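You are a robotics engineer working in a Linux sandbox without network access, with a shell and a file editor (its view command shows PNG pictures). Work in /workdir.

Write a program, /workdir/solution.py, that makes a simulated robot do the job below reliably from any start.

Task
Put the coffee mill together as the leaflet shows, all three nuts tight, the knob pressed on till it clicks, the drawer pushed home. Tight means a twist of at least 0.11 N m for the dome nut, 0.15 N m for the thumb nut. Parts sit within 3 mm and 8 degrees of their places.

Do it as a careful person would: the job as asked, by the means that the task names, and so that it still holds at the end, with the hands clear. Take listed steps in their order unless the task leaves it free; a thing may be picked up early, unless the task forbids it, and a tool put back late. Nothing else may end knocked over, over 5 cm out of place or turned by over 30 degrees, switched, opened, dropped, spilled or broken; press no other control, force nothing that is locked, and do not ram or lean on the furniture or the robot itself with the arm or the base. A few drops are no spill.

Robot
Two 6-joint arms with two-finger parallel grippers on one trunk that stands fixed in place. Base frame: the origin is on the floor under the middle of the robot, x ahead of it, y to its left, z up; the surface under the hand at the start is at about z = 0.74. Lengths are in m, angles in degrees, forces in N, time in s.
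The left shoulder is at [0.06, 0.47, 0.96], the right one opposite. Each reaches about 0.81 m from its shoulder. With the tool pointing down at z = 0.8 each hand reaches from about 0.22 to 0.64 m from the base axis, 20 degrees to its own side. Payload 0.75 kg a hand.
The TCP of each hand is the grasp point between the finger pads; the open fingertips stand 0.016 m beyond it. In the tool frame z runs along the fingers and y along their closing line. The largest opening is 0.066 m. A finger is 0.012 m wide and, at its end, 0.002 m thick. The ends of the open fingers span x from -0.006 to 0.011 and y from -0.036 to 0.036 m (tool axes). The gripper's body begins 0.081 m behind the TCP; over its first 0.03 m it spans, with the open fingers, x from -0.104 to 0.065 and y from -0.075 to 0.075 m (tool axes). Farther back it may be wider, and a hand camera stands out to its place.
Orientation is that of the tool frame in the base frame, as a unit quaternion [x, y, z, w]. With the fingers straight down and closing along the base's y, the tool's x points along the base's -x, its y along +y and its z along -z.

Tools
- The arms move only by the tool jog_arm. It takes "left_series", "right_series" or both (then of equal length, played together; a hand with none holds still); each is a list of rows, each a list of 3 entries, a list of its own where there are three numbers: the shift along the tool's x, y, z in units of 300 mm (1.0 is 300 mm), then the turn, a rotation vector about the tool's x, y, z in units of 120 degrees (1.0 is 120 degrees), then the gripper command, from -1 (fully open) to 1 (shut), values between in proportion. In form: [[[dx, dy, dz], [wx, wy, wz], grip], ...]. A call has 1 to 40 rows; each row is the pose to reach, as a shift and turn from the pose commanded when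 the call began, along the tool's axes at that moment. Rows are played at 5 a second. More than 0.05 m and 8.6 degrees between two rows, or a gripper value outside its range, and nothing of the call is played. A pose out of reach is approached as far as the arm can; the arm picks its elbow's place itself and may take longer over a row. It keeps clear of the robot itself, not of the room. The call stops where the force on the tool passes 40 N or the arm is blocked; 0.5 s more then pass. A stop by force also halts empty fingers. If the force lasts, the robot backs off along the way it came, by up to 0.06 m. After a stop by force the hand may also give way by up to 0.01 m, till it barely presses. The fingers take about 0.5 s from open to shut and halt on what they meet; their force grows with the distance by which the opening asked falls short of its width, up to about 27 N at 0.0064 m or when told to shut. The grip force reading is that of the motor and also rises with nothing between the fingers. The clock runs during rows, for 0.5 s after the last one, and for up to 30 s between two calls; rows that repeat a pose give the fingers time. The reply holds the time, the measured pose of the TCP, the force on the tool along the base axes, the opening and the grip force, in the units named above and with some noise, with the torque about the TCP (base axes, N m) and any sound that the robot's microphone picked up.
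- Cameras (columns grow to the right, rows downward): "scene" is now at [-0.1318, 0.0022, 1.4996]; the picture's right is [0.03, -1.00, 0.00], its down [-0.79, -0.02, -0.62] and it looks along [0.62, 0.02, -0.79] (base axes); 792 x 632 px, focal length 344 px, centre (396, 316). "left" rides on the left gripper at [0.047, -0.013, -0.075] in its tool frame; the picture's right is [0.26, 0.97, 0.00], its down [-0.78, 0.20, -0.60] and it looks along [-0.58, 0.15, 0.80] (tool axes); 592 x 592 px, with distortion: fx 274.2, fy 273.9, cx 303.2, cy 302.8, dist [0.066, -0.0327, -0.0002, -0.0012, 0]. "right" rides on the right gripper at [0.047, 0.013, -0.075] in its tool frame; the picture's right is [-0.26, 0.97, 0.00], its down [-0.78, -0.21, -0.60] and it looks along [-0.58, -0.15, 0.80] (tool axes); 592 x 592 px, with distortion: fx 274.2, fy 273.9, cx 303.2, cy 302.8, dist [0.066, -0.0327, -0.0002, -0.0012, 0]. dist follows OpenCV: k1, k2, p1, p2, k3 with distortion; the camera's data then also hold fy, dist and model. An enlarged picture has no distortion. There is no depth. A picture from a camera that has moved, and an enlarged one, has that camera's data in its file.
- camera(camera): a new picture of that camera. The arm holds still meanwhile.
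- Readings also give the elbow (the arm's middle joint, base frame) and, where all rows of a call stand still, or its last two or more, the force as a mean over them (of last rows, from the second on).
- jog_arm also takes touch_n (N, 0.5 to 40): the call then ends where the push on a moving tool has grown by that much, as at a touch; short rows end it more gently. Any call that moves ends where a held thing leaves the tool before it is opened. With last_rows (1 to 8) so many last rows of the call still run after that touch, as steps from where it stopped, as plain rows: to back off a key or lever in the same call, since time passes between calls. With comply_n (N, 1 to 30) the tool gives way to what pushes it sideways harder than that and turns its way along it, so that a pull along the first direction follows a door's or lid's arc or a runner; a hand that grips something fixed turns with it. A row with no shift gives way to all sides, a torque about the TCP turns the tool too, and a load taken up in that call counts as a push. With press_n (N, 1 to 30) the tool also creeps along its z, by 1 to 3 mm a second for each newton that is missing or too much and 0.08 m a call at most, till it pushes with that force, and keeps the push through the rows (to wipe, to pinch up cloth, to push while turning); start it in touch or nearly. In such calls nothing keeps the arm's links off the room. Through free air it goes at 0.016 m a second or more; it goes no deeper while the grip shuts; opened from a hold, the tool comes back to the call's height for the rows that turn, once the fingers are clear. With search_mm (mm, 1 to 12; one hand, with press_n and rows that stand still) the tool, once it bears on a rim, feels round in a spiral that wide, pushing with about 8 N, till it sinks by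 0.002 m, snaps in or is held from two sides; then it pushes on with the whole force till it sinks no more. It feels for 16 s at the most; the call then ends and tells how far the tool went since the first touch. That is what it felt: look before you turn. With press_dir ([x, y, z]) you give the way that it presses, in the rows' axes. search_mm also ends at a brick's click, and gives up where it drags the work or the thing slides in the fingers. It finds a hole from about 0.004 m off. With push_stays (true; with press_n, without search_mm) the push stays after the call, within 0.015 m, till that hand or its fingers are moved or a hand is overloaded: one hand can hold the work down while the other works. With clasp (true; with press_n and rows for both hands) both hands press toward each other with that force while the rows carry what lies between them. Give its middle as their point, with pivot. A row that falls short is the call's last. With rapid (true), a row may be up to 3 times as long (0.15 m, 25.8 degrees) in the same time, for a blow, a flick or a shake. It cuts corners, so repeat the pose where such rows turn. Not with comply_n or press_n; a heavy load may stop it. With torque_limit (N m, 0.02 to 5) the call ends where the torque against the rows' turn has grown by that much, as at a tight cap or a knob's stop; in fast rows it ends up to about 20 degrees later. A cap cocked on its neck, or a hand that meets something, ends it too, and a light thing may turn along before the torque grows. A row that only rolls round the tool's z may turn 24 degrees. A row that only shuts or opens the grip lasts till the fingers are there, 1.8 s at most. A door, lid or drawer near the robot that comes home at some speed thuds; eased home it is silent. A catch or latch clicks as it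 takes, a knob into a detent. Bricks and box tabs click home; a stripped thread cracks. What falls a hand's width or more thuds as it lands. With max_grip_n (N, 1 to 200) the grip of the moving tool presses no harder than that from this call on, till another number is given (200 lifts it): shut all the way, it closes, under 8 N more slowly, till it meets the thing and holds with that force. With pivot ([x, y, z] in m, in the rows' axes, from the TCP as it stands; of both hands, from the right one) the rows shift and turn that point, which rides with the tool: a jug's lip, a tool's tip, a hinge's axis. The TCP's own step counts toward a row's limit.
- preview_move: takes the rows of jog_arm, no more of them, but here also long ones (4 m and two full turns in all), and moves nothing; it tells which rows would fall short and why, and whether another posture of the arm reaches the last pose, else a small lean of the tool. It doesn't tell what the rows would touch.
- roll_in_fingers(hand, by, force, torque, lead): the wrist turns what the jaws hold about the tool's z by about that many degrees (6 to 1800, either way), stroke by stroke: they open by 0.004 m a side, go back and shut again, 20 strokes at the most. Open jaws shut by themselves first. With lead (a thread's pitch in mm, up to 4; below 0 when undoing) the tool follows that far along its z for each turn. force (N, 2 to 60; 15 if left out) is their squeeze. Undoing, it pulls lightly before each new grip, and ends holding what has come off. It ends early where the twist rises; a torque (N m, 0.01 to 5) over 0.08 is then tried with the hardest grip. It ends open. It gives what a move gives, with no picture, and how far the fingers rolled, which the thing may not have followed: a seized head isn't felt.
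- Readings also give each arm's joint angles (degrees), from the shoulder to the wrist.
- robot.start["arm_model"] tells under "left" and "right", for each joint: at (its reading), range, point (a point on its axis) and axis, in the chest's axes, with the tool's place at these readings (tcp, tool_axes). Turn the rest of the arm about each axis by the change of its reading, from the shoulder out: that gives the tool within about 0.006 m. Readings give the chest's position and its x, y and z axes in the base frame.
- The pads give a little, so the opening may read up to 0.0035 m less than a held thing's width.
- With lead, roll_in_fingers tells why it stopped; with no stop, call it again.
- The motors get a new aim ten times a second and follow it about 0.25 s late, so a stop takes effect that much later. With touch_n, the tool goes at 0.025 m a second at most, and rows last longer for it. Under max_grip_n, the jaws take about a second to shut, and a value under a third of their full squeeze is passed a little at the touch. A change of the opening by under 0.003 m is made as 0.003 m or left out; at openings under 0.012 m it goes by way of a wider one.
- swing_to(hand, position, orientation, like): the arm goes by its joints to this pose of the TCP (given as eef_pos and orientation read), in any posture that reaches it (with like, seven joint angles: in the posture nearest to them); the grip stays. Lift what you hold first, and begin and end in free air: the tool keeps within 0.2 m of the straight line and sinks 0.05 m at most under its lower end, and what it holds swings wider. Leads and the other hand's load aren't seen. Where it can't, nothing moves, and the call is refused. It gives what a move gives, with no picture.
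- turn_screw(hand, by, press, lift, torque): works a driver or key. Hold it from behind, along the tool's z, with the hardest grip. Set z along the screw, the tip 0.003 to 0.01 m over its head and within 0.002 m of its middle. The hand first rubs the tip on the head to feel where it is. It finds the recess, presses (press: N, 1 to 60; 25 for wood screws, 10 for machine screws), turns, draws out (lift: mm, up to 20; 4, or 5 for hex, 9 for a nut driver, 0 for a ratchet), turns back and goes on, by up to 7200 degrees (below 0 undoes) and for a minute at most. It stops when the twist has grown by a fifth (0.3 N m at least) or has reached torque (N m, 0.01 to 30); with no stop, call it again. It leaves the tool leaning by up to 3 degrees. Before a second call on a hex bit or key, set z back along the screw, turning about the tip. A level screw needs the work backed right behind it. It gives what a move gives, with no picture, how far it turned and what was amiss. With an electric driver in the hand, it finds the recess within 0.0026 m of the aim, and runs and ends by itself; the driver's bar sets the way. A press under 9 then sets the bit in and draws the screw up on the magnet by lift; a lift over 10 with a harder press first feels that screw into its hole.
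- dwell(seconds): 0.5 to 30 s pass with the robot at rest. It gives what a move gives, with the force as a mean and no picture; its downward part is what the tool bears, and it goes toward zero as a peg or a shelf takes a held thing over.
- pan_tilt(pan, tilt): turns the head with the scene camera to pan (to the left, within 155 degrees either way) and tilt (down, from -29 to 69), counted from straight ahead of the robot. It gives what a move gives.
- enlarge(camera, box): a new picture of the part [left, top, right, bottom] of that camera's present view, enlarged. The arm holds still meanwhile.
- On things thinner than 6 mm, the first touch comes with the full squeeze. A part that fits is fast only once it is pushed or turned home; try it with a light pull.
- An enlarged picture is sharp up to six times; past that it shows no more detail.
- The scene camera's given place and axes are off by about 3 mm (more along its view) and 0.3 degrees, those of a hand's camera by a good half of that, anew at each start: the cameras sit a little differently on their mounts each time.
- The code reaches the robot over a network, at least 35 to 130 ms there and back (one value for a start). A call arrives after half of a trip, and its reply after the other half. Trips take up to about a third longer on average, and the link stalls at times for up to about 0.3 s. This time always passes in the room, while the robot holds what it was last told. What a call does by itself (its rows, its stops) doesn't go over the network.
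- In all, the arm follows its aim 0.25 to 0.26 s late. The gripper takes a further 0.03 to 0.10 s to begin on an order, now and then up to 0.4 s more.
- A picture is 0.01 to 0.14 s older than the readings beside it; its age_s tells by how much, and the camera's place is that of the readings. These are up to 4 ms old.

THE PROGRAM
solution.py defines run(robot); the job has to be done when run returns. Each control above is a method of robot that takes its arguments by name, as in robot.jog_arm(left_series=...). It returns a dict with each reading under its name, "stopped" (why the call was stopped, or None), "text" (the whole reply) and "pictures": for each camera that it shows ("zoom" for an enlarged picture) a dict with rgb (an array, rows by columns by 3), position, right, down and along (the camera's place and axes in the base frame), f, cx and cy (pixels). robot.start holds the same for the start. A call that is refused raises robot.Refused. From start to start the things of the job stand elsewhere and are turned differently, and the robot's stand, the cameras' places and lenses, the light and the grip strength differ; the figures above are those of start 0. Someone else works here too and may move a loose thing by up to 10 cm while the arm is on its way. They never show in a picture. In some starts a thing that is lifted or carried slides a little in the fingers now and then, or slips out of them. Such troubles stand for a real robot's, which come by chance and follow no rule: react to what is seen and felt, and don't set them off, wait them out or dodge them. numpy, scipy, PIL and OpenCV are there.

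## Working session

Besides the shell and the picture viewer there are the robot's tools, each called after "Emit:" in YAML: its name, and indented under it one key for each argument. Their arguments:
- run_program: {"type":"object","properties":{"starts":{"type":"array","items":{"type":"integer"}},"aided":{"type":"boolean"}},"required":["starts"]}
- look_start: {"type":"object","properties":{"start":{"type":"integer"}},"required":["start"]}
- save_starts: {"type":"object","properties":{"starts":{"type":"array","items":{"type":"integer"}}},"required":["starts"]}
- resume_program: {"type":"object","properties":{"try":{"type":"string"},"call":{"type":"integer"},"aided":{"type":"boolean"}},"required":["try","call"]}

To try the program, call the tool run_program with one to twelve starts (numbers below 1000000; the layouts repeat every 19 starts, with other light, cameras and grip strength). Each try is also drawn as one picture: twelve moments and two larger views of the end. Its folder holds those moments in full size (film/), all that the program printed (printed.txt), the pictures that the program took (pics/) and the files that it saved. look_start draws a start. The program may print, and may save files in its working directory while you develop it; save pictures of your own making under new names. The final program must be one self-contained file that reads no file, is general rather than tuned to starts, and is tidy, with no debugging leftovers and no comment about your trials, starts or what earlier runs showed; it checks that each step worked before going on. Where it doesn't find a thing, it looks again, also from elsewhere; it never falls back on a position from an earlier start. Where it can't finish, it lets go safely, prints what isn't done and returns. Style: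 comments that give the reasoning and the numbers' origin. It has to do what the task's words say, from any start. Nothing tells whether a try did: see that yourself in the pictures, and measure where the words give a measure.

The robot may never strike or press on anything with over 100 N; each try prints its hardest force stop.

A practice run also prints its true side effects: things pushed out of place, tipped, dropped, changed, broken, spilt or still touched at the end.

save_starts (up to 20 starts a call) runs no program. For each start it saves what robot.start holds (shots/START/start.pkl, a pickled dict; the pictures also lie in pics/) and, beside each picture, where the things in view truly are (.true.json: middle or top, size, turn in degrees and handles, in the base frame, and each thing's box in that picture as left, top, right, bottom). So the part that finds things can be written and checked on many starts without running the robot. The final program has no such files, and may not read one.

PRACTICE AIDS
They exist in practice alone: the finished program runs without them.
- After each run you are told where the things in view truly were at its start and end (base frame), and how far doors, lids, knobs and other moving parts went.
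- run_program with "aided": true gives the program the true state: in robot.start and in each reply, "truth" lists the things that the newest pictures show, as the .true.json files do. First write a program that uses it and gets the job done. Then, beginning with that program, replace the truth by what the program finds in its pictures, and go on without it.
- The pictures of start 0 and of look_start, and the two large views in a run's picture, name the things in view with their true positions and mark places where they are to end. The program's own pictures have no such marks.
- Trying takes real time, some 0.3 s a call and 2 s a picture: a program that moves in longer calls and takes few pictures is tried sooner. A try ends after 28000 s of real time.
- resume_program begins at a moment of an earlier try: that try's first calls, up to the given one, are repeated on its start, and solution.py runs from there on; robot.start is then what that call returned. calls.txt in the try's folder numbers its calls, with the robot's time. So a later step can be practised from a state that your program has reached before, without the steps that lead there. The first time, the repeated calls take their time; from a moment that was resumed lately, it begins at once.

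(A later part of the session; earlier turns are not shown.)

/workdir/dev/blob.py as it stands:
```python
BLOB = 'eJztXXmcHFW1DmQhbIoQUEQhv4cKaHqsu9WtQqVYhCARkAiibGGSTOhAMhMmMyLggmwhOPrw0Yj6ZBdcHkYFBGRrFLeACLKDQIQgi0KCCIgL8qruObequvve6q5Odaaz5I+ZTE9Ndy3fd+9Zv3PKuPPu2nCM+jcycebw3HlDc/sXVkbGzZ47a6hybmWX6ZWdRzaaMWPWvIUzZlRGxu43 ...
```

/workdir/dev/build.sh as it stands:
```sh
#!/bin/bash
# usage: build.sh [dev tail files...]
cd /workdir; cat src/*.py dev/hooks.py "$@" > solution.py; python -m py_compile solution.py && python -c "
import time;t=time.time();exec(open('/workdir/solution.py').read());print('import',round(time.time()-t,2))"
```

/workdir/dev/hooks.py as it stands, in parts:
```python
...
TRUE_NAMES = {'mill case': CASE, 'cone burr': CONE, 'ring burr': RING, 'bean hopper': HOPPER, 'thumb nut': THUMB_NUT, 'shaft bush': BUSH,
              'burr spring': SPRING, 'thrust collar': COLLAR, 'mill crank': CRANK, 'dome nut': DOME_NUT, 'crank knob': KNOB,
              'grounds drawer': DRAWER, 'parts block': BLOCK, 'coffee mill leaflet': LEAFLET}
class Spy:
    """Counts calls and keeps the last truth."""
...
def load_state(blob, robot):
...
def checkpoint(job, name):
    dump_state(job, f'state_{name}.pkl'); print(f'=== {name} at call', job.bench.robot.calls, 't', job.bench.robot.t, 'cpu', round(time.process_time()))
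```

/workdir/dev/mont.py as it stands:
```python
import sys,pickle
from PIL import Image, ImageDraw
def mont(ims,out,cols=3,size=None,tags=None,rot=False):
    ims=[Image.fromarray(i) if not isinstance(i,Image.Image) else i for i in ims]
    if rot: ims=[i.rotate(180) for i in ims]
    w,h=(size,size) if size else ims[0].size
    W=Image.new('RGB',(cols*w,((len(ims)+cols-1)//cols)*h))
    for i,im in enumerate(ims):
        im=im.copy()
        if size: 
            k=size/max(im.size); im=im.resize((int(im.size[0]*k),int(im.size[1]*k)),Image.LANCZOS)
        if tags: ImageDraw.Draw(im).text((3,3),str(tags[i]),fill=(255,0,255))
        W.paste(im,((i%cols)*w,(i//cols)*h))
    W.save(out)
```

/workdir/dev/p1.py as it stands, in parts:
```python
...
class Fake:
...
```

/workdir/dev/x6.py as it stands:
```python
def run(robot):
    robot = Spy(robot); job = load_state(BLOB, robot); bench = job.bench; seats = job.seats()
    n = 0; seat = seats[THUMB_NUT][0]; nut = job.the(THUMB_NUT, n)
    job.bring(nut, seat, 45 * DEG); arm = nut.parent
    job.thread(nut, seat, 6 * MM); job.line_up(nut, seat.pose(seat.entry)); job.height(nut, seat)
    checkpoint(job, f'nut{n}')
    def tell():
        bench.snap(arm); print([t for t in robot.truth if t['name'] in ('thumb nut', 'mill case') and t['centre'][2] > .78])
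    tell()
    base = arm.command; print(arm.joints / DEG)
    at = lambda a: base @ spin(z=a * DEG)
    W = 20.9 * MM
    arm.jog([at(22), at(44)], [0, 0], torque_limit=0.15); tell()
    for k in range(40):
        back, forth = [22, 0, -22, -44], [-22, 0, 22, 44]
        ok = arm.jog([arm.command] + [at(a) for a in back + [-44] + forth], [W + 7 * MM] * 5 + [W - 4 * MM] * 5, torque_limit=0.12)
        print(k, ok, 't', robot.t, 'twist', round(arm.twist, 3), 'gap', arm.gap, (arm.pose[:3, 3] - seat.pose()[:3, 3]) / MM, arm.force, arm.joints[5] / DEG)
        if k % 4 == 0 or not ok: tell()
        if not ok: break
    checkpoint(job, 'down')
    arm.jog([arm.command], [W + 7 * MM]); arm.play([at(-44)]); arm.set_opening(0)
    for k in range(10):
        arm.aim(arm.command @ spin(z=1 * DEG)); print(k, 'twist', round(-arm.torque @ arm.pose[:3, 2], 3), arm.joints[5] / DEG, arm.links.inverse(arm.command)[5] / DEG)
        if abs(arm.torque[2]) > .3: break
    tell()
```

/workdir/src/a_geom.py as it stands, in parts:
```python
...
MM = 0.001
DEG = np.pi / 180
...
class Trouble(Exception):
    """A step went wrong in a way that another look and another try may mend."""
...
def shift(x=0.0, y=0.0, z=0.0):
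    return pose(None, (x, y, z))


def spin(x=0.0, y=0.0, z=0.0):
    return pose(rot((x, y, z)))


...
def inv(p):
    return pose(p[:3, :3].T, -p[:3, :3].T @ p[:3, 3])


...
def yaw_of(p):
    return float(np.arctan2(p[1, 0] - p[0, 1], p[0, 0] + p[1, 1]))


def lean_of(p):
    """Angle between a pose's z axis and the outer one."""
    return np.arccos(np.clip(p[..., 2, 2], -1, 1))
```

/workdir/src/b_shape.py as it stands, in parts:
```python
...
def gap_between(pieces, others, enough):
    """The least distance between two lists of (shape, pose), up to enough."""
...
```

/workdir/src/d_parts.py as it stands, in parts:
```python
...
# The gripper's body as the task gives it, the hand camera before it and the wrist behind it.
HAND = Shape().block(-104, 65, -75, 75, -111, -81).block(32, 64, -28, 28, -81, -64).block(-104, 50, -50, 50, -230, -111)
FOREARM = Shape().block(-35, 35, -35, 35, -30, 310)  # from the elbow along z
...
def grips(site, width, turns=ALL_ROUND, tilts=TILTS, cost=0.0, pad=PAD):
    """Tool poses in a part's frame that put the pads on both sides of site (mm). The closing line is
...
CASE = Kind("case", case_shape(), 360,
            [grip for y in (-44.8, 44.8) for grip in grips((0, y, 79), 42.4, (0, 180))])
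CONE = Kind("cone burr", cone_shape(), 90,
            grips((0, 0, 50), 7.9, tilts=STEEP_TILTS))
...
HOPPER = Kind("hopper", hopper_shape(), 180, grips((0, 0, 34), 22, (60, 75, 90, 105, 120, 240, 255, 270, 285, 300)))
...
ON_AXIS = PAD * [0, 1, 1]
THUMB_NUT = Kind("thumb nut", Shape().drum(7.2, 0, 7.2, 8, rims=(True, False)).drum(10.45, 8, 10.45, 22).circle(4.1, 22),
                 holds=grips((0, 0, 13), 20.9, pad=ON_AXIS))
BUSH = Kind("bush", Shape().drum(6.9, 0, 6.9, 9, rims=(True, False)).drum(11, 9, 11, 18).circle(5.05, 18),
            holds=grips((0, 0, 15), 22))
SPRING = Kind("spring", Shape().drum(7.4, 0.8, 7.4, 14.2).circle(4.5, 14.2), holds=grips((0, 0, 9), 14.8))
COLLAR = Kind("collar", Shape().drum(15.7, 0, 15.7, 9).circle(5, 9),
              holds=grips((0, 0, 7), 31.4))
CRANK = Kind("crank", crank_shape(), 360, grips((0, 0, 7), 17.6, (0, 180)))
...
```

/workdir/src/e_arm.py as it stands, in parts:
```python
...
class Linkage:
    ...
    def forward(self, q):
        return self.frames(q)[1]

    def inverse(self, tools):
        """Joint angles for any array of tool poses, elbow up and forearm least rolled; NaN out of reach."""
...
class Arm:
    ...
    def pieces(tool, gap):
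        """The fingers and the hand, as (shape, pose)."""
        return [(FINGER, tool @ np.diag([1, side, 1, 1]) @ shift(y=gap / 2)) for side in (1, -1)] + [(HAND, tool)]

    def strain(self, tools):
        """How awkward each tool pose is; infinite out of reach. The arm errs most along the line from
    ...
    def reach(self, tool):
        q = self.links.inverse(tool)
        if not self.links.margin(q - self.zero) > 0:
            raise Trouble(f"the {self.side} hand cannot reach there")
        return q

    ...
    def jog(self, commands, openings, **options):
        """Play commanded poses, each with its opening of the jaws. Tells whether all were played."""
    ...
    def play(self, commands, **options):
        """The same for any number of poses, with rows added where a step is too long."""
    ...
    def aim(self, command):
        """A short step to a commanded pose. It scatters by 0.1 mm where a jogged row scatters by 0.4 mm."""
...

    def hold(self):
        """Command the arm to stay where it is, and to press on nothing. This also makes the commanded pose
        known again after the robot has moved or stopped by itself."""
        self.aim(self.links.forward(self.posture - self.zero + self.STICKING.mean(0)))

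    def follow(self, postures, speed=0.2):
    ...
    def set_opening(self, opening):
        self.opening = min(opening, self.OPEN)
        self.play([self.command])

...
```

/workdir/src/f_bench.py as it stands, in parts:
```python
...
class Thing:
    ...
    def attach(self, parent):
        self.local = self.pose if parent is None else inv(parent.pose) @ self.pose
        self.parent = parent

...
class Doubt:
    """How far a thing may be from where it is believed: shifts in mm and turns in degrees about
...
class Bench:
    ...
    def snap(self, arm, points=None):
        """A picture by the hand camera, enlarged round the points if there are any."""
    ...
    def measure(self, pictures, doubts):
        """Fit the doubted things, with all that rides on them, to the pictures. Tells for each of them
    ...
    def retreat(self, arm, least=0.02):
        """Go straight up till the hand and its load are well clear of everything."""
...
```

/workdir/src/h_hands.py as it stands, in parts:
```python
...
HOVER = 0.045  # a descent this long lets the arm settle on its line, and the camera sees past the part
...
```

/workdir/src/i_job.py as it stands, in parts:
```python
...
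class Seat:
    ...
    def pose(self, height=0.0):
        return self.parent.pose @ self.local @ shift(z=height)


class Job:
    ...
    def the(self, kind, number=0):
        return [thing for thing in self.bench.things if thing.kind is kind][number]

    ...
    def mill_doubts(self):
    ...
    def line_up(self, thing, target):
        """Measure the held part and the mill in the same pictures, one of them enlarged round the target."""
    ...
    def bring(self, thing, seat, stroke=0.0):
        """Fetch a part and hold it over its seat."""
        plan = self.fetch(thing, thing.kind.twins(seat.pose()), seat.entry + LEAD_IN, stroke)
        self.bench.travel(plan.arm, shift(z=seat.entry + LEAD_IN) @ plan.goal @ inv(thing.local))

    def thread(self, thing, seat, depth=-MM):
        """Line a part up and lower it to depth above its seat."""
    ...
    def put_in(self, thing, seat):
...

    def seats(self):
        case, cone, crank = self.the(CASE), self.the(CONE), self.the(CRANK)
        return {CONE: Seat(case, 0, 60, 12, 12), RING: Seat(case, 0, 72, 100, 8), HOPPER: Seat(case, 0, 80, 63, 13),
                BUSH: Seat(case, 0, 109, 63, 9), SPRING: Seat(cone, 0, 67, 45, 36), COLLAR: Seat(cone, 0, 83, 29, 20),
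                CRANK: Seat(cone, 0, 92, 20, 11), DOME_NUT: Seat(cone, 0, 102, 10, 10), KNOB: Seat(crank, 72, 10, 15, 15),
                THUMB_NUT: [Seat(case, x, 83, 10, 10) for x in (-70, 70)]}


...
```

```bash
cd /workdir; cat > /tmp/t.py <<'E'
import sys; sys.path.insert(0,'/workdir/dev')
from p1 import *
exec(open('/workdir/dev/blob.py').read())
job=load_state(BLOB,Spy(Fake(0))); b=job.bench; seats=job.seats()
for seat in seats[THUMB_NUT]:
  for arm in b.arms:
    print(arm.side)
    for az in range(0,360,15):
        g=[g for g in THUMB_NUT.grips if lean_of(g.tool)>3.1][0]
        tool=seat.pose()@spin(z=az*DEG)@g.tool; q=arm.links.inverse(tool)
        if np.isnan(q).any(): continue
        P=arm.pieces(tool,.029)
        print(az,(q/DEG).round(0),round(float(arm.strain(tool)),2),[ (t.kind.name[:4],round(gap_between(P[:2],[t.piece],.03)/MM,1),round(gap_between(P[2:],[t.piece],.03)/MM,1)) for t in (job.the(HOPPER),job.the(CONE))])
E
python /tmp/t.py | head -52
```

```text
left
0 [57. 26. 95. -0. 59. 51.] 0.22 [('hopp', np.float64(7.3), 30.0), ('cone', 30.0, np.float64(16.9))]
15 [57. 26. 95. -0. 59. 66.] 0.37 [('hopp', np.float64(6.5), 30.0), ('cone', np.float64(29.5), np.float64(16.9))]
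30 [57. 26. 95. -0. 59. 81.] 0.55 [('hopp', np.float64(3.3), 30.0), ('cone', np.float64(22.0), np.float64(16.9))]
45 [57. 26. 95. -0. 59. 96.] 0.78 [('hopp', np.float64(1.1), 30.0), ('cone', np.float64(15.8), np.float64(16.9))]
60 [ 57.  26.  95.  -0.  59. 111.] 1.04 [('hopp', np.float64(-0.6), 30.0), ('cone', np.float64(12.5), np.float64(16.9))]
75 [ 57.  26.  95.  -0.  59. 126.] 1.33 [('hopp', np.float64(-1.3), 30.0), ('cone', np.float64(18.6), np.float64(16.9))]
90 [ 57.  26.  95.  -0.  59. 141.] 1.66 [('hopp', np.float64(-0.4), 30.0), ('cone', np.float64(21.3), np.float64(16.9))]
105 [ 57.  26.  95.  -0.  59. 156.] 2.04 [('hopp', np.float64(-1.8), 30.0), ('cone', np.float64(16.9), np.float64(16.9))]
120 [ 57.  26.  95.  -0.  59. 171.] inf [('hopp', np.float64(-1.5), 30.0), ('cone', np.float64(12.7), np.float64(16.9))]
135 [  57.   26.   95.   -0.   59. -174.] inf [('hopp', np.float64(-0.2), 30.0), ('cone', np.float64(19.4), np.float64(13.1))]
150 [  57.   26.   95.   -0.   59. -159.] 2.06 [('hopp', np.float64(2.2), 30.0), ('cone', np.float64(25.6), np.float64(4.9))]
165 [  57.   26.   95.   -0.   59. -144.] 1.69 [('hopp', np.float64(6.0), 30.0), ('cone', 30.0, np.float64(1.3))]
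180 [  57.   26.   95.   -0.   59. -129.] 1.36 [('hopp', np.float64(7.2), 30.0), ('cone', 30.0, np.float64(3.8))]
195 [  57.   26.   95.   -0.   59. -114.] 1.06 [('hopp', np.float64(5.4), 30.0), ('cone', 30.0, np.float64(1.6))]
210 [ 57.  26.  95.  -0.  59. -99.] 0.79 [('hopp', np.float64(2.4), 30.0), ('cone', np.float64(23.3), np.float64(4.3))]
225 [ 57.  26.  95.  -0.  59. -84.] 0.57 [('hopp', np.float64(0.1), 30.0), ('cone', np.float64(17.1), np.float64(13.7))]
240 [ 57.  26.  95.  -0.  59. -69.] 0.38 [('hopp', np.float64(-2.1), 30.0), ('cone', np.float64(12.5), np.float64(16.9))]
255 [ 57.  26.  95.  -0.  59. -54.] 0.23 [('hopp', np.float64(-1.6), 30.0), ('cone', np.float64(19.0), np.float64(16.9))]
270 [ 57.  26.  95.  -0.  59. -39.] 0.12 [('hopp', np.float64(-0.4), 30.0), ('cone', np.float64(21.1), np.float64(16.9))]
285 [ 57.  26.  95.  -0.  59. -24.] 0.04 [('hopp', np.float64(-1.4), 30.0), ('cone', np.float64(16.2), np.float64(16.9))]
300 [57. 26. 95. -0. 59. -9.] 0.01 [('hopp', np.float64(-0.9), 30.0), ('cone', np.float64(12.7), np.float64(16.9))]
315 [57. 26. 95. -0. 59.  6.] 0.0 [('hopp', np.float64(1.5), 30.0), ('cone', np.float64(17.9), np.float64(16.9))]
330 [57. 26. 95. -0. 59. 21.] 0.04 [('hopp', np.float64(3.8), 30.0), ('cone', np.float64(23.8), np.float64(16.9))]
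345 [57. 26. 95. -0. 59. 36.] 0.11 [('hopp', np.float64(6.4), 30.0), ('cone', 30.0, np.float64(16.9))]
right
left
0 [46. 45. 61. -0. 74. 39.] 0.13 [('hopp', np.float64(6.7), 30.0), ('cone', 30.0, np.float64(3.2))]
15 [46. 45. 61. -0. 74. 54.] 0.25 [('hopp', np.float64(6.0), 30.0), ('cone', 30.0, np.float64(0.8))]
30 [46. 45. 61. -0. 74. 69.] 0.41 [('hopp', np.float64(2.6), 30.0), ('cone', np.float64(22.7), np.float64(4.7))]
45 [46. 45. 61. -0. 74. 84.] 0.6 [('hopp', np.float64(-0.1), 30.0), ('cone', np.float64(16.7), np.float64(14.5))]
60 [46. 45. 61. -0. 74. 99.] 0.83 [('hopp', np.float64(-1.1), 30.0), ('cone', np.float64(12.4), np.float64(16.9))]
75 [ 46.  45.  61.  -0.  74. 114.] 1.1 [('hopp', np.float64(-1.6), 30.0), ('cone', np.float64(18.6), np.float64(16.9))]
90 [ 46.  45.  61.  -0.  74. 129.] 1.4 [('hopp', np.float64(-0.2), 30.0), ('cone', np.float64(20.8), np.float64(16.9))]
105 [ 46.  45.  61.  -0.  74. 144.] 1.75 [('hopp', np.float64(-1.2), 30.0), ('cone', np.float64(15.9), np.float64(16.9))]
120 [ 46.  45.  61.  -0.  74. 159.] 2.13 [('hopp', np.float64(-0.2), 30.0), ('cone', np.float64(12.0), np.float64(16.9))]
135 [ 46.  45.  61.  -0.  74. 174.] inf [('hopp', np.float64(1.2), 30.0), ('cone', np.float64(17.5), np.float64(16.9))]
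150 [  46.   45.   61.   -0.   74. -171.] inf [('hopp', np.float64(3.8), 30.0), ('cone', np.float64(23.5), np.float64(16.9))]
165 [  46.   45.   61.   -0.   74. -156.] 1.98 [('hopp', np.float64(6.5), 30.0), ('cone', 30.0, np.float64(16.9))]
180 [  46.   45.   61.   -0.   74. -141.] 1.61 [('hopp', np.float64(6.7), 30.0), ('cone', 30.0, np.float64(16.9))]
195 [  46.   45.   61.   -0.   74. -126.] 1.28 [('hopp', np.float64(6.6), 30.0), ('cone', np.float64(29.1), np.float64(16.9))]
210 [  46.   45.   61.   -0.   74. -111.] 0.99 [('hopp', np.float64(3.6), 30.0), ('cone', np.float64(21.4), np.float64(16.9))]
225 [ 46.  45.  61.  -0.  74. -96.] 0.74 [('hopp', np.float64(1.9), 30.0), ('cone', np.float64(15.5), np.float64(16.9))]
240 [ 46.  45.  61.  -0.  74. -81.] 0.52 [('hopp', np.float64(-1.1), 30.0), ('cone', np.float64(12.4), np.float64(16.9))]
255 [ 46.  45.  61.  -0.  74. -66.] 0.35 [('hopp', np.float64(-1.4), 30.0), ('cone', np.float64(18.3), np.float64(16.9))]
270 [ 46.  45.  61.  -0.  74. -51.] 0.2 [('hopp', np.float64(-0.2), 30.0), ('cone', np.float64(20.9), np.float64(16.9))]
285 [ 46.  45.  61.  -0.  74. -36.] 0.1 [('hopp', np.float64(-1.2), 30.0), ('cone', np.float64(16.5), np.float64(16.9))]
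300 [ 46.  45.  61.  -0.  74. -21.] 0.03 [('hopp', np.float64(-2.6), 30.0), ('cone', np.float64(12.0), np.float64(16.9))]
315 [46. 45. 61. -0. 74. -6.] 0.0 [('hopp', np.float64(0.7), 30.0), ('cone', np.float64(19.0), np.float64(12.3))]
330 [46. 45. 61. -0. 74.  9.] 0.01 [('hopp', np.float64(2.4), 30.0), ('cone', np.float64(25.3), np.float64(4.2))]
345 [46. 45. 61. -0. 74. 24.] 0.05 [('hopp', np.float64(6.2), 30.0), ('cone', 30.0, np.float64(1.1))]
right
```

```bash
cd /workdir; sed -i 's/45 \* DEG); arm/32 * DEG); arm/; s/\[22, 0, -22, -44\], \[-22, 0, 22, 44\]/[11, -11, -32], [-11, 11, 32]/; s/\[-44\] + forth\], \[W + 7 \* MM\] \* 5 + \[W - 4 \* MM\] \* 5/[-32] + forth], [W + 6 * MM] * 4 + [W - 4 * MM] * 4/; s/at(22), at(44)/at(16), at(32)/; s/at(-44)/at(-32)/; s/range(40)/range(60)/; s/W + 7/W + 6/' dev/x6.py; sed -i 's/block(32, 64, -28, 28, -81, -64)/block(32, 66, -28, 28, -81, -61)/' src/d_parts.py; grep -n "jog\|bring" dev/x6.py; dev/build.sh dev/blob.py dev/x6.py
```

```text
6:    job.bring(nut, seat, 32 * DEG); arm = nut.parent
15:    arm.jog([at(16), at(32)], [0, 0], torque_limit=0.15); tell()
18:        ok = arm.jog([arm.command] + [at(a) for a in back + [-32] + forth], [W + 6 * MM] * 4 + [W - 4 * MM] * 4, torque_limit=0.12)
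23:    arm.jog([arm.command], [W + 6 * MM]); arm.play([at(-32)]); arm.set_opening(0)
import 0.65
```

Emit:
resume_program:
  try: "028_start0"
  call: 200
  aided: true

```text
start 0: the program ran to its end; ended at 389 s after 84 calls; force stops 0; side effects: cm hopper is still touched; cm nut0 is still touched; picture: runs/030_start0/film.png
truly, at the start (base frame, m): mill case middle [0.414, 0.022, 0.786], turned -87.0 degrees; cone burr middle [0.498, 0.165, 0.796], turned 35.0 degrees; ring burr middle [0.309, 0.328, 0.751], turned 58.0 degrees; bean hopper middle [0.627, -0.275, 0.759], turned -20.0 degrees; shaft bush middle [0.598, 0.236, 0.749], turned 125.0 degrees; burr spring middle [0.45, 0.328, 0.748], turned -17.0 degrees; thrust collar middle [0.415, -0.384, 0.744], turned -62.0 degrees; mill crank middle [0.352, -0.258, 0.752], turned -51.0 degrees; grounds drawer middle [0.344, 0.219, 0.76], turned -8.0 degrees; thumb nut middle [0.413, 0.407, 0.751], turned 20.0 degrees; dome nut middle [0.357, -0.137, 0.748], turned 158.0 degrees; crank knob middle [0.459, -0.146, 0.753], turned -41.0 degrees; parts block middle [0.5, 0.39, 0.752], turned -90.0 degrees
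truly, at the end (base frame, m): mill case middle [0.363, 0.095, 0.786], turned -9.0 degrees; ring burr middle [0.363, 0.095, 0.823], turned -8.0 degrees; bean hopper middle [0.363, 0.095, 0.839], turned -9.0 degrees; shaft bush middle [0.598, 0.236, 0.749], turned 125.0 degrees; burr spring middle [0.45, 0.328, 0.748], turned -17.0 degrees; thrust collar middle [0.415, -0.384, 0.744], turned -62.0 degrees; mill crank middle [0.352, -0.258, 0.752], turned -51.0 degrees; grounds drawer middle [0.358, 0.259, 0.76], turned -38.0 degrees; thumb nut middle [0.294, 0.105, 0.837], turned 49.0 degrees; thumb nut middle [0.526, -0.028, 0.751], turned 21.0 degrees; dome nut middle [0.357, -0.137, 0.748], turned 158.0 degrees; crank knob middle [0.459, -0.146, 0.753], turned -41.0 degrees; parts block middle [0.5, 0.39, 0.752], turned -90.0 degrees
.2  1.9 18.2] [-2.1  2.9 -0.2] 20.9
16 True t 345.8 twist 0.091 gap 0.0181 [-1.8  2.3 18.2] [-5.8  8.6  0.4] 20.7
[{'name': 'mill case', 'centre': [0.362, 0.093, 0.786], 'size': [0.176, 0.136, 0.093], 'yaw': -7.0, 'tilt': 0, 'foot_top_z': [0.74, 0.833]}, {'name': 'thumb nut', 'centre': [0.293, 0.102, 0.838], 'size': [0.021, 0.021, 0.022], 'yaw': 37.0, 'tilt': 0, 'foot_top_z': [0.827, 0.849]}]
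17 True t 350.3 twist 0.109 gap 0.0181 [-1.7  2.4 18.1] [-0.4  1.3  1.2] 20.6
18 True t 353.5 twist 0.001 gap 0.0184 [-2.1  3.9 17.9] [-7.3 11.4  0.3] 19.8
19 True t 357.5 twist 0.05 gap 0.0184 [-1.   4.1 18.1] [-2.7  6.4  1.5] 20.4
20 True t 361.6 twist 0.109 gap 0.0184 [-1.4  3.4 18. ] [-0.4  2.3  3. ] 20.6
[{'name': 'mill case', 'centre': [0.362, 0.094, 0.786], 'size': [0.176, 0.136, 0.093], 'yaw': -8.0, 'tilt': 0, 'foot_top_z': [0.74, 0.833]}, {'name': 'thumb nut', 'centre': [0.293, 0.103, 0.837], 'size': [0.021, 0.021, 0.022], 'yaw': 157.0, 'tilt': 0, 'foot_top_z': [0.826, 0.848]}]
21 True t 365.1 twist 0.089 gap 0.0184 [-1.5  3.6 17.8] [-0.1  2.2  1.4] 20.5
22 True t 368.4 twist 0.043 gap 0.0186 [-0.2  2.8 18.1] [-1.   0.8 -0.2] 20.2
23 True t 371.4 twist 0.268 gap 0.0192 [-3.8  4.6 18. ] [-1.7 -0.2  7.8] 21.3
   [268 jog_arm] stopped in row 8 (left hand): the torque grew by the amount asked; the commanded pose is now the measured one stopped in row 8 (left hand): the torque grew by the amount asked; the commanded pose is now the measured one
24 False t 376.6 twist -0.139 gap 0.0192 [-4.8  4.5 17.8] [ 1.9 -5.2  1.5] 58.9
[{'name': 'mill case', 'centre': [0.362, 0.095, 0.786], 'size': [0.176, 0.136, 0.093], 'yaw': -8.0, 'tilt': 0, 'foot_top_z': [0.74, 0.833]}, {'name': 'thumb nut', 'centre': [0.293, 0.105, 0.837], 'size': [0.021, 0.021, 0.022], 'yaw': 16.0, 'tilt': 0, 'foot_top_z': [0.826, 0.848]}]
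=== down at call 270 t 376.6 cpu 5
0 twist 0.035 83.1 83.0630226209285
1 twist 0.165 82.6 82.0630226209285
2 twist 0.223 81.7 81.0630226209285
3 twist 0.213 80.9 80.0630226209285
4 twist 0.283 80.1 79.0630226209285
5 twist 0.263 78.9 78.0630226209285
6 twist 0.233 78.1 77.0630226209285
7 twist 0.273 76.8 76.0630226209285
8 twist 0.263 76.1 75.0630226209285
9 twist 0.274 75.1 74.0630226209285
[{'name': 'mill case', 'centre': [0.363, 0.095, 0.786], 'size': [0.176, 0.136, 0.093], 'yaw': -9.0, 'tilt': 0, 'foot_top_z': [0.74, 0.833]}, {'name': 'thumb nut', 'centre': [0.294, 0.105, 0.837], 'size': [0.021, 0.021, 0.022], 'yaw': 49.0, 'tilt': 0, 'foot_top_z': [0.826, 0.848]}]
```

```bash
cd /workdir; grep -v creep runs/030_start0/printed.txt | sed "s/'size': [^]]*\], //g; s/'tilt': 0, //g; s/'name': //g" | cut -c1-240 | head -60; python - <<'E'
import sys,glob; sys.path.insert(0,'dev')
from mont import mont
from PIL import Image
fs=sorted(glob.glob(f'runs/030_start0/pics/*.png'))
mont([Image.open(fs[i]) for i in (-10,-8,-3,-1)],'/tmp/a.png',4,size=500)
E
```

```text
plan thumb nut left 0.28 tilt 0.0
 fit 29 call 203 t 256.3: thumb nut [ 9.2 -2.9 1.1] [-0. -0. 0.] | thumb:0.93(282)
 fit 30 call 205 t 258.5: thumb nut [-0.1 0.1 0.2] [ 0.1 -0.  0. ] | thumb:0.91(276)
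pick thumb nut left miss [ 0.1 -0.6  0.2] [-0.  -0.2 -0.1]
gap 0.02 0.0209
 fit 31 call 217 t 271.4: thumb nut [-0.  0.1 -0.6] [-0.1 -0.4 0. ]; case [-0.4 1. -0.9] [ 0.1 -0.1 0.1]; cone burr [0. 0. 0.] [-0.  0.3 0.4] | case:0.90(336)/0.84(114) cone:0.91(85)/0.00(0) ring:0.00(0)/0.00(0) hopper:0.91(172)/0.77(116) t
gate 0.48511777165705094 [-0.5  0.4 -1.5]
left 0.7853476411934235
 fit 32 call 234 t 285.2: thumb nut [ 0.9 0. -0.7] [-0.4 0.3 0. ]; case [-0.2 -0. -0.1] [0.1 0.2 0.2]; cone burr [ 0. -0.  0.1] [-0.1 0.8 1.2] | case:0.91(341)/0.47(60) cone:0.86(140)/0.00(0) ring:1.00(12)/0.00(0) hopper:0.90(216)/0.48(52) 
height thumb nut [-0.3 -0.   7.2] 0.34262210419970085 -2.7277083734731564e-05
=== nut0 at call 234 t 285.2 cpu 4
[{'mill case', 'centre': [0.363, 0.092, 0.786], 'yaw': -7.0, 'foot_top_z': [0.74, 0.833]}, {'thumb nut', 'centre': [0.294, 0.1, 0.841], 'yaw': 19.0, 'foot_top_z': [0.83, 0.852]}]
[56.7 26.  94.8  0.1 61.3 52.1]
[{'mill case', 'centre': [0.363, 0.092, 0.786], 'yaw': -7.0, 'foot_top_z': [0.74, 0.833]}, {'thumb nut', 'centre': [0.294, 0.1, 0.841], 'yaw': -13.0, 'foot_top_z': [0.83, 0.852]}]
0 True t 290.5 twist -0.01 gap 0.02 [-0.3 -0.3 23.1] [-0.4  2.   3.9] 20.7
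[{'mill case', 'centre': [0.363, 0.092, 0.786], 'yaw': -7.0, 'foot_top_z': [0.74, 0.833]}, {'thumb nut', 'centre': [0.294, 0.1, 0.841], 'yaw': -77.0, 'foot_top_z': [0.83, 0.852]}]
1 True t 293.6 twist 0.041 gap 0.02 [-0.5  0.3 22.6] [ 0.1 -1.3  4.4] 20.7
2 True t 297.4 twist 0.11 gap 0.02 [-0.6  0.3 22.4] [ 1.  -1.9  3.2] 20.6
3 True t 300.4 twist 0.099 gap 0.0197 [-0.6  0.4 21.5] [-0.8  0.8  2.8] 20.8
4 True t 303.3 twist 0.02 gap 0.0184 [-0.8  0.5 20.9] [-1.5 -0.1  3. ] 20.2
[{'mill case', 'centre': [0.363, 0.092, 0.786], 'yaw': -7.0, 'foot_top_z': [0.74, 0.833]}, {'thumb nut', 'centre': [0.293, 0.1, 0.84], 'yaw': 37.0, 'foot_top_z': [0.829, 0.851]}]
5 True t 306.0 twist 0.03 gap 0.0184 [-0.9  1.  20.5] [ 1.9 -2.6  5. ] 20.9
6 True t 309.8 twist 0.001 gap 0.0181 [-1.1  1.1 20. ] [ 1.2 -2.4  0.3] 20.2
7 True t 313.4 twist -0.008 gap 0.0181 [-1.3  1.5 19.9] [-1.1  0.5  0.8] 20.2
8 True t 317.0 twist 0.03 gap 0.0181 [-1.3  1.4 19.6] [-1.1  2.9  0.3] 20.8
[{'mill case', 'centre': [0.362, 0.093, 0.786], 'yaw': -7.0, 'foot_top_z': [0.74, 0.833]}, {'thumb nut', 'centre': [0.293, 0.101, 0.839], 'yaw': 157.0, 'foot_top_z': [0.828, 0.85]}]
9 True t 320.1 twist 0.039 gap 0.0181 [-1.4  1.5 19.2] [ 3.3 -4.9  5.2] 20.9
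10 True t 324.3 twist 0.06 gap 0.0181 [-1.5  1.7 18.9] [ 0.5 -0.8  0.4] 20.5
11 True t 328.1 twist 0.001 gap 0.0181 [-1.5  1.7 18.7] [-5.9  8.8  0.1] 20.1
12 True t 332.5 twist 0.069 gap 0.0181 [-1.4  2.  18.6] [-0.5 -0.1  0.6] 20.4
[{'mill case', 'centre': [0.362, 0.093, 0.786], 'yaw': -7.0, 'foot_top_z': [0.74, 0.833]}, {'thumb nut', 'centre': [0.293, 0.102, 0.839], 'yaw': -84.0, 'foot_top_z': [0.828, 0.85]}]
13 True t 336.3 twist 0.03 gap 0.0181 [-1.4  2.  18.5] [-0.6 -0.4  1.1] 20.1
14 True t 339.4 twist 0.079 gap 0.0181 [-1.3  2.1 18.3] [ 1.6 -1.5  0.9] 20.6
15 True t 342.2 twist 0.05 gap 0.0181 [-1.2  1.9 18.2] [-2.1  2.9 -0.2] 20.9
16 True t 345.8 twist 0.091 gap 0.0181 [-1.8  2.3 18.2] [-5.8  8.6  0.4] 20.7
[{'mill case', 'centre': [0.362, 0.093, 0.786], 'yaw': -7.0, 'foot_top_z': [0.74, 0.833]}, {'thumb nut', 'centre': [0.293, 0.102, 0.838], 'yaw': 37.0, 'foot_top_z': [0.827, 0.849]}]
17 True t 350.3 twist 0.109 gap 0.0181 [-1.7  2.4 18.1] [-0.4  1.3  1.2] 20.6
18 True t 353.5 twist 0.001 gap 0.0184 [-2.1  3.9 17.9] [-7.3 11.4  0.3] 19.8
19 True t 357.5 twist 0.05 gap 0.0184 [-1.   4.1 18.1] [-2.7  6.4  1.5] 20.4
20 True t 361.6 twist 0.109 gap 0.0184 [-1.4  3.4 18. ] [-0.4  2.3  3. ] 20.6
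[{'mill case', 'centre': [0.362, 0.094, 0.786], 'yaw': -8.0, 'foot_top_z': [0.74, 0.833]}, {'thumb nut', 'centre': [0.293, 0.103, 0.837], 'yaw': 157.0, 'foot_top_z': [0.826, 0.848]}]
21 True t 365.1 twist 0.089 gap 0.0184 [-1.5  3.6 17.8] [-0.1  2.2  1.4] 20.5
22 True t 368.4 twist 0.043 gap 0.0186 [-0.2  2.8 18.1] [-1.   0.8 -0.2] 20.2
23 True t 371.4 twist 0.268 gap 0.0192 [-3.8  4.6 18. ] [-1.7 -0.2  7.8] 21.3
   [268 jog_arm] stopped in row 8 (left hand): the torque grew by the amount asked; the commanded pose is now the measured one stopped in row 8 (left hand): the torque grew by the amount asked; the commanded pose is now the measured one
24 False t 376.6 twist -0.139 gap 0.0192 [-4.8  4.5 17.8] [ 1.9 -5.2  1.5] 58.9
[{'mill case', 'centre': [0.362, 0.095, 0.786], 'yaw': -8.0, 'foot_top_z': [0.74, 0.833]}, {'thumb nut', 'centre': [0.293, 0.105, 0.837], 'yaw': 16.0, 'foot_top_z': [0.826, 0.848]}]
=== down at call 270 t 376.6 cpu 5
0 twist 0.035 83.1 83.0630226209285
1 twist 0.165 82.6 82.0630226209285
2 twist 0.223 81.7 81.0630226209285
3 twist 0.213 80.9 80.0630226209285
4 twist 0.283 80.1 79.0630226209285
5 twist 0.263 78.9 78.0630226209285
6 twist 0.233 78.1 77.0630226209285
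7 twist 0.273 76.8 76.0630226209285
8 twist 0.263 76.1 75.0630226209285
9 twist 0.274 75.1 74.0630226209285
[{'mill case', 'centre': [0.363, 0.095, 0.786], 'yaw': -9.0, 'foot_top_z': [0.74, 0.833]}, {'thumb nut', 'centre': [0.294, 0.105, 0.837], 'yaw': 49.0, 'foot_top_z': [0.826, 0.848]}]
```

View /tmp/a.png

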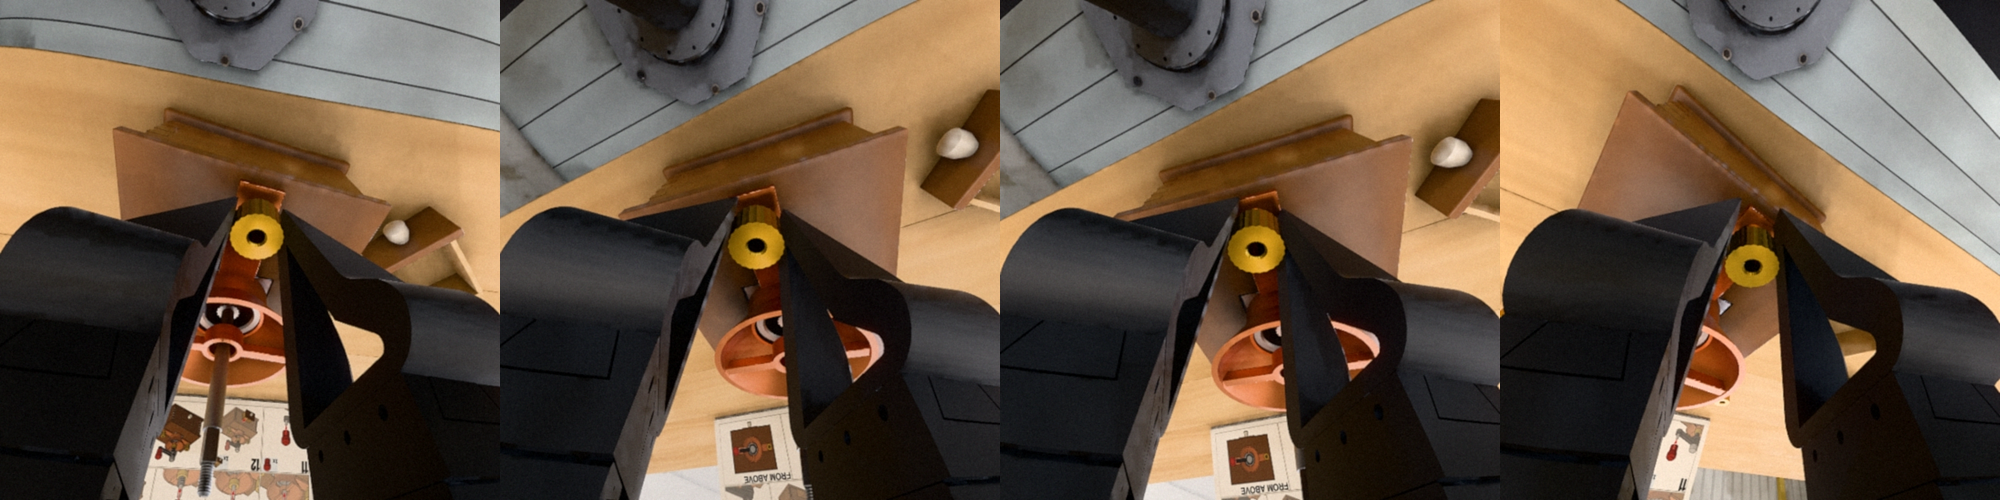

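```bash
cd /workdir; python - <<'E'
def sub(f,a,b):
    s=open(f).read(); assert a in s,(f,a); open(f,'w').write(s.replace(a,b))
sub('src/d_parts.py','holds=grips((0, 0, 13), 20.9, pad=ON_AXIS))','holds=grips((0, 0, 16), 20.9, pad=ON_AXIS))')
sub('src/e_arm.py','''    def hold(self):
        """Command the arm to stay where it is, and to press on nothing. This also makes the commanded pose
        known again after the robot has moved or stopped by itself."""
        self.aim(self.links.forward(self.posture - self.zero + self.STICKING.mean(0)))
''','''    def at_ease(self, q):
        """The command under which the arm stays in a posture and presses on nothing."""
        return self.links.forward(q - self.zero + self.STICKING.mean(0))

    def hold(self):
        """Rest where the arm is. This also makes the command known again after a stop."""
        self.aim(self.at_ease(self.posture))
''')
sub('src/i_job.py','''    def seats(self):''','''    # -------- nuts

    def see_nut(self, arm, nut, seat):
        """Measure how far a nut on its thread is above its seat."""
        doubts = self.mill_doubts() + [Doubt(nut, (0.2, 0.2, 1.5), 0)]
        found = self.bench.measure([self.bench.snap(arm), self.bench.snap(arm, nut.corners)], doubts)
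        if found[nut] < 0.4:
            raise Trouble(f"the {nut.kind.name} is not on its thread")
        return self.height(nut, seat)

    def screw_on(self, nut, seat, stroke, tight):
        self.bring(nut, seat, stroke)
        arm, width = nut.parent, nut.kind.grips[0].width
        self.thread(nut, seat, seat.entry - 3 * MM)
        self.line_up(nut, seat.pose(seat.entry))
        print('on thread', self.height(nut, seat))
        arm.hold()
        on_nut = pose(inv(seat.pose()) @ arm.pose, [0, 0, nut.kind.grips[0].tool[2, 3]])
        on_nut = spin(z=yaw_of(on_nut @ spin(y=np.pi))) @ pose(spin(y=np.pi), on_nut[:3, 3])
        nut.attach(seat.parent)
        nut.local = seat.local @ shift(z=self.height(nut, seat))
        loose, light = width + 6 * MM, width - 3 * MM
        angles = np.linspace(-stroke, stroke, 4)
        arm.jog([arm.command @ spin(z=a) for a in (stroke / 2, stroke)], [0, 0])
        for batch in range(16):
            wanted = nut.pose @ on_nut
            middle = arm.at_ease(arm.reach(wanted))
            rows = [(middle @ spin(z=a), loose) for a in angles[::-1]] + [(middle @ spin(z=a), light) for a in angles]
            rows = [(arm.command, loose)] + rows * 4
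            free = arm.jog(*zip(*rows), torque_limit=0.12)
            twist = arm.twist
            nut.local = shift(z=-0.7 * MM) @ nut.local
            height = self.see_nut(arm, nut, seat)
            print(batch, free, 'twist', round(twist, 2), 'gap', arm.gap, 'hand', (inv(nut.pose @ on_nut) @ arm.pose)[:3, 3] / MM, arm.force, [(t['centre'], t['yaw'], t['foot_top_z']) for t in self.bench.robot.truth if TRUE_NAMES.get(t['name']) in (nut.kind, CASE) and t['centre'][2] > .78])
            if not free:
                break
        checkpoint(self, 'down')
        arm.set_opening(loose)
        arm.play([arm.at_ease(arm.reach(nut.pose @ on_nut)) @ spin(z=-10 * DEG)])
        arm.set_opening(0)
        arm.hold()
        for k in range(25):
            arm.aim(arm.command @ spin(z=1 * DEG))
            print(k, 'twist', round(-arm.torque @ arm.pose[:3, 2], 3), arm.joints[5] / DEG, arm.links.inverse(arm.command)[5] / DEG, arm.force)
            if -arm.torque @ arm.pose[:3, 2] > tight: break
        self.see_nut(arm, nut, seat)
        print([(t['centre'], t['yaw'], t['foot_top_z']) for t in self.bench.robot.truth if TRUE_NAMES.get(t['name']) in (nut.kind, CASE) and t['centre'][2] > .78])
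        arm.hold()
        arm.set_opening(loose + 4 * MM)
        self.bench.retreat(arm, HOVER)

    def seats(self):''')
E
cat > dev/x6.py <<'E'


def run(robot):
    robot = Spy(robot); job = load_state(BLOB, robot); bench = job.bench; seats = job.seats()
    job.screw_on(job.the(THUMB_NUT, 0), seats[THUMB_NUT][0], 32 * DEG, .4)
    checkpoint(job, 'nut0')
    for kind in (BUSH, SPRING, COLLAR, CRANK):
        job.put_in(job.the(kind), seats[kind]); checkpoint(job, kind.name.split()[0])
E
dev/build.sh dev/blob.py dev/x6.py
```

```text
import 0.71
```

Emit:
resume_program:
  try: "028_start0"
  call: 200
  aided: true

```text
start 0: the program crashed; ended at 743 s after 350 calls; force stops 0; side effects: cm spring is still touched; picture: runs/031_start0/film.png
truly, at the start (base frame, m): mill case middle [0.414, 0.022, 0.786], turned -87.0 degrees; cone burr middle [0.498, 0.165, 0.796], turned 35.0 degrees; ring burr middle [0.309, 0.328, 0.751], turned 58.0 degrees; bean hopper middle [0.627, -0.275, 0.759], turned -20.0 degrees; shaft bush middle [0.598, 0.236, 0.749], turned 125.0 degrees; burr spring middle [0.45, 0.328, 0.748], turned -17.0 degrees; thrust collar middle [0.415, -0.384, 0.744], turned -62.0 degrees; mill crank middle [0.352, -0.258, 0.752], turned -51.0 degrees; grounds drawer middle [0.344, 0.219, 0.76], turned -8.0 degrees; thumb nut middle [0.413, 0.407, 0.751], turned 20.0 degrees; dome nut middle [0.357, -0.137, 0.748], turned 158.0 degrees; crank knob middle [0.459, -0.146, 0.753], turned -41.0 degrees; parts block middle [0.5, 0.39, 0.752], turned -90.0 degrees
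truly, at the end (base frame, m): mill case middle [0.361, 0.088, 0.786], turned -5.0 degrees; cone burr middle [0.361, 0.087, 0.856], turned -15.0 degrees; ring burr middle [0.361, 0.088, 0.823], turned -5.0 degrees; bean hopper middle [0.361, 0.088, 0.839], turned -5.0 degrees; shaft bush middle [0.361, 0.088, 0.858], turned 109.0 degrees; burr spring middle [0.362, 0.09, 0.941], turned -52.0 degrees; thrust collar middle [0.415, -0.384, 0.744], turned -62.0 degrees; mill crank middle [0.352, -0.258, 0.752], turned -51.0 degrees; grounds drawer middle [0.358, 0.259, 0.76], turned -38.0 degrees; thumb nut middle [0.291, 0.094, 0.835], turned -12.0 degrees; thumb nut middle [0.526, -0.028, 0.751], turned 21.0 degrees; dome nut middle [0.357, -0.137, 0.748], turned 158.0 degrees; crank knob middle [0.459, -0.146, 0.753], turned -41.0 degrees; parts block middle [0.5, 0.39, 0.752], turned -90.0 degrees; coffee mill leaflet middle [0.791, 0.051, 0.873], turned -91.0 degrees
 lead [1.  0.2 1.1] f [ 2.6 -4.2  6.1]
   creep [  0.2  -0.  -27.8] [ 0. -0.  0.] lead [0.7 0.2 1.5] f [ 3.4 -4.5  7.4]
   creep [  0.2   0.2 -25.5] [ 0. -0.  0.] lead [0.8 0.4 1.3] f [ 3.2 -4.3  6.3]
   creep [  0.1   0.2 -23. ] [ 0. -0.  0.] lead [0.8 0.4 1.3] f [ 2.2 -4.7  6.4]
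   creep [ -0.1   0.3 -20.8] [ 0. -0.  0.] lead [0.6 0.6 1. ] f [ 2.  -3.5  5.7]
   creep [ -0.2   0.2 -18.1] [ 0. -0.  0.] lead [0.5 0.5 1.2] f [ 2.4 -3.8  5.9]
   creep [ -0.1   0.  -15.4] [ 0. -0.  0.] lead [0.5 0.3 1.5] f [ 2.1 -5.   6. ]
   creep [  0.4  -0.4 -12.6] [ 0. -0.  0.] lead [ 0.9 -0.1  1.8] f [ 3.2 -3.5  5.7]
   creep [  0.1  -0.3 -10.5] [ 0. -0.  0.] lead [ 0.6 -0.   1.4] f [ 2.8 -4.   6.3]
   creep [ 0.2 -0.4 -7.7] [ 0. -0.  0.] lead [ 0.7 -0.3  1.7] f [ 2.1 -4.3  5.3]
   creep [-0.  -0.4 -5.9] [-0.  -0.1  0. ] lead [ 0.4 -0.4  1. ] f [ 2.2 -4.4  6.3]
   creep [-0.2 -0.1 -4.9] [ 0.1 -0.1  0. ] lead [ 0.2 -0.2 -0.5] f [ 6.9 -9.6 13.6]
   creep [-0.3  0.1 -4.8] [0.2 0.  0. ] lead [ 0.   0.  -2.9] f [ 6.7 -8.4 15.4]
left 4.837617696371255
 fit 64 call 545 t 719.5: spring [ 0.1 -0.1 -0.4] [-0.3 -0.5 0. ]; case [ 0.3 0.1 -0.1] [ 0.  0.3 -0.1]; cone burr [ 0. -0.  0.1] [0.6 0.9 5. ] | case:0.99(196)/0.00(0) cone:0.94(79)/0.95(103) ring:0.00(0)/0.00(0) hopper:0.98(395)/0.56(57) bush:0.20(15)/0.26(35) spring:0.93(61)/0.74(140) thumb:0.90(156)/0.00(0)
height spring [-0.9  0.8  4.4] 2.1051325431370693 -1.2246111114061095e-05
   [546 jog_arm] None the left tool went since the first touch: [-0.0005, 0.0022, -0.0002]
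 fit 65 call 549 t 738.9: spring [ 0.1 -0. -0.3] [ 0.2 -1.  0. ]; case [-0.2 -0.4 -0.1] [-0.2 0. -0. ]; cone burr [-0.  0. -0.1] [-0.9 -0.4 2.6] | case:0.95(198)/0.00(0) cone:0.90(78)/0.95(108) ring:0.00(0)/0.00(0) hopper:0.98(394)/0.56(55) bush:0.87(15)/1.00(36) spring:0.87(62)/0.79(141) thumb:0.92(156)/0.00(0)
height spring [-1.4  1.2  4.6] 3.0281836974926613 1.6235863194713776e-05
Traceback (most recent call last):
  File "solution.py", line 1585, in run
    job.put_in(job.the(kind), seats[kind]); checkpoint(job, kind.name.split()[0])
    ~~~~~~~~~~^^^^^^^^^^^^^^^^^^^^^^^^^^^^
  File "solution.py", line 1392, in put_in
    raise Trouble(f"the {thing.kind.name} does not go into its place")
<run_path>.Trouble: the spring does not go into its place
```

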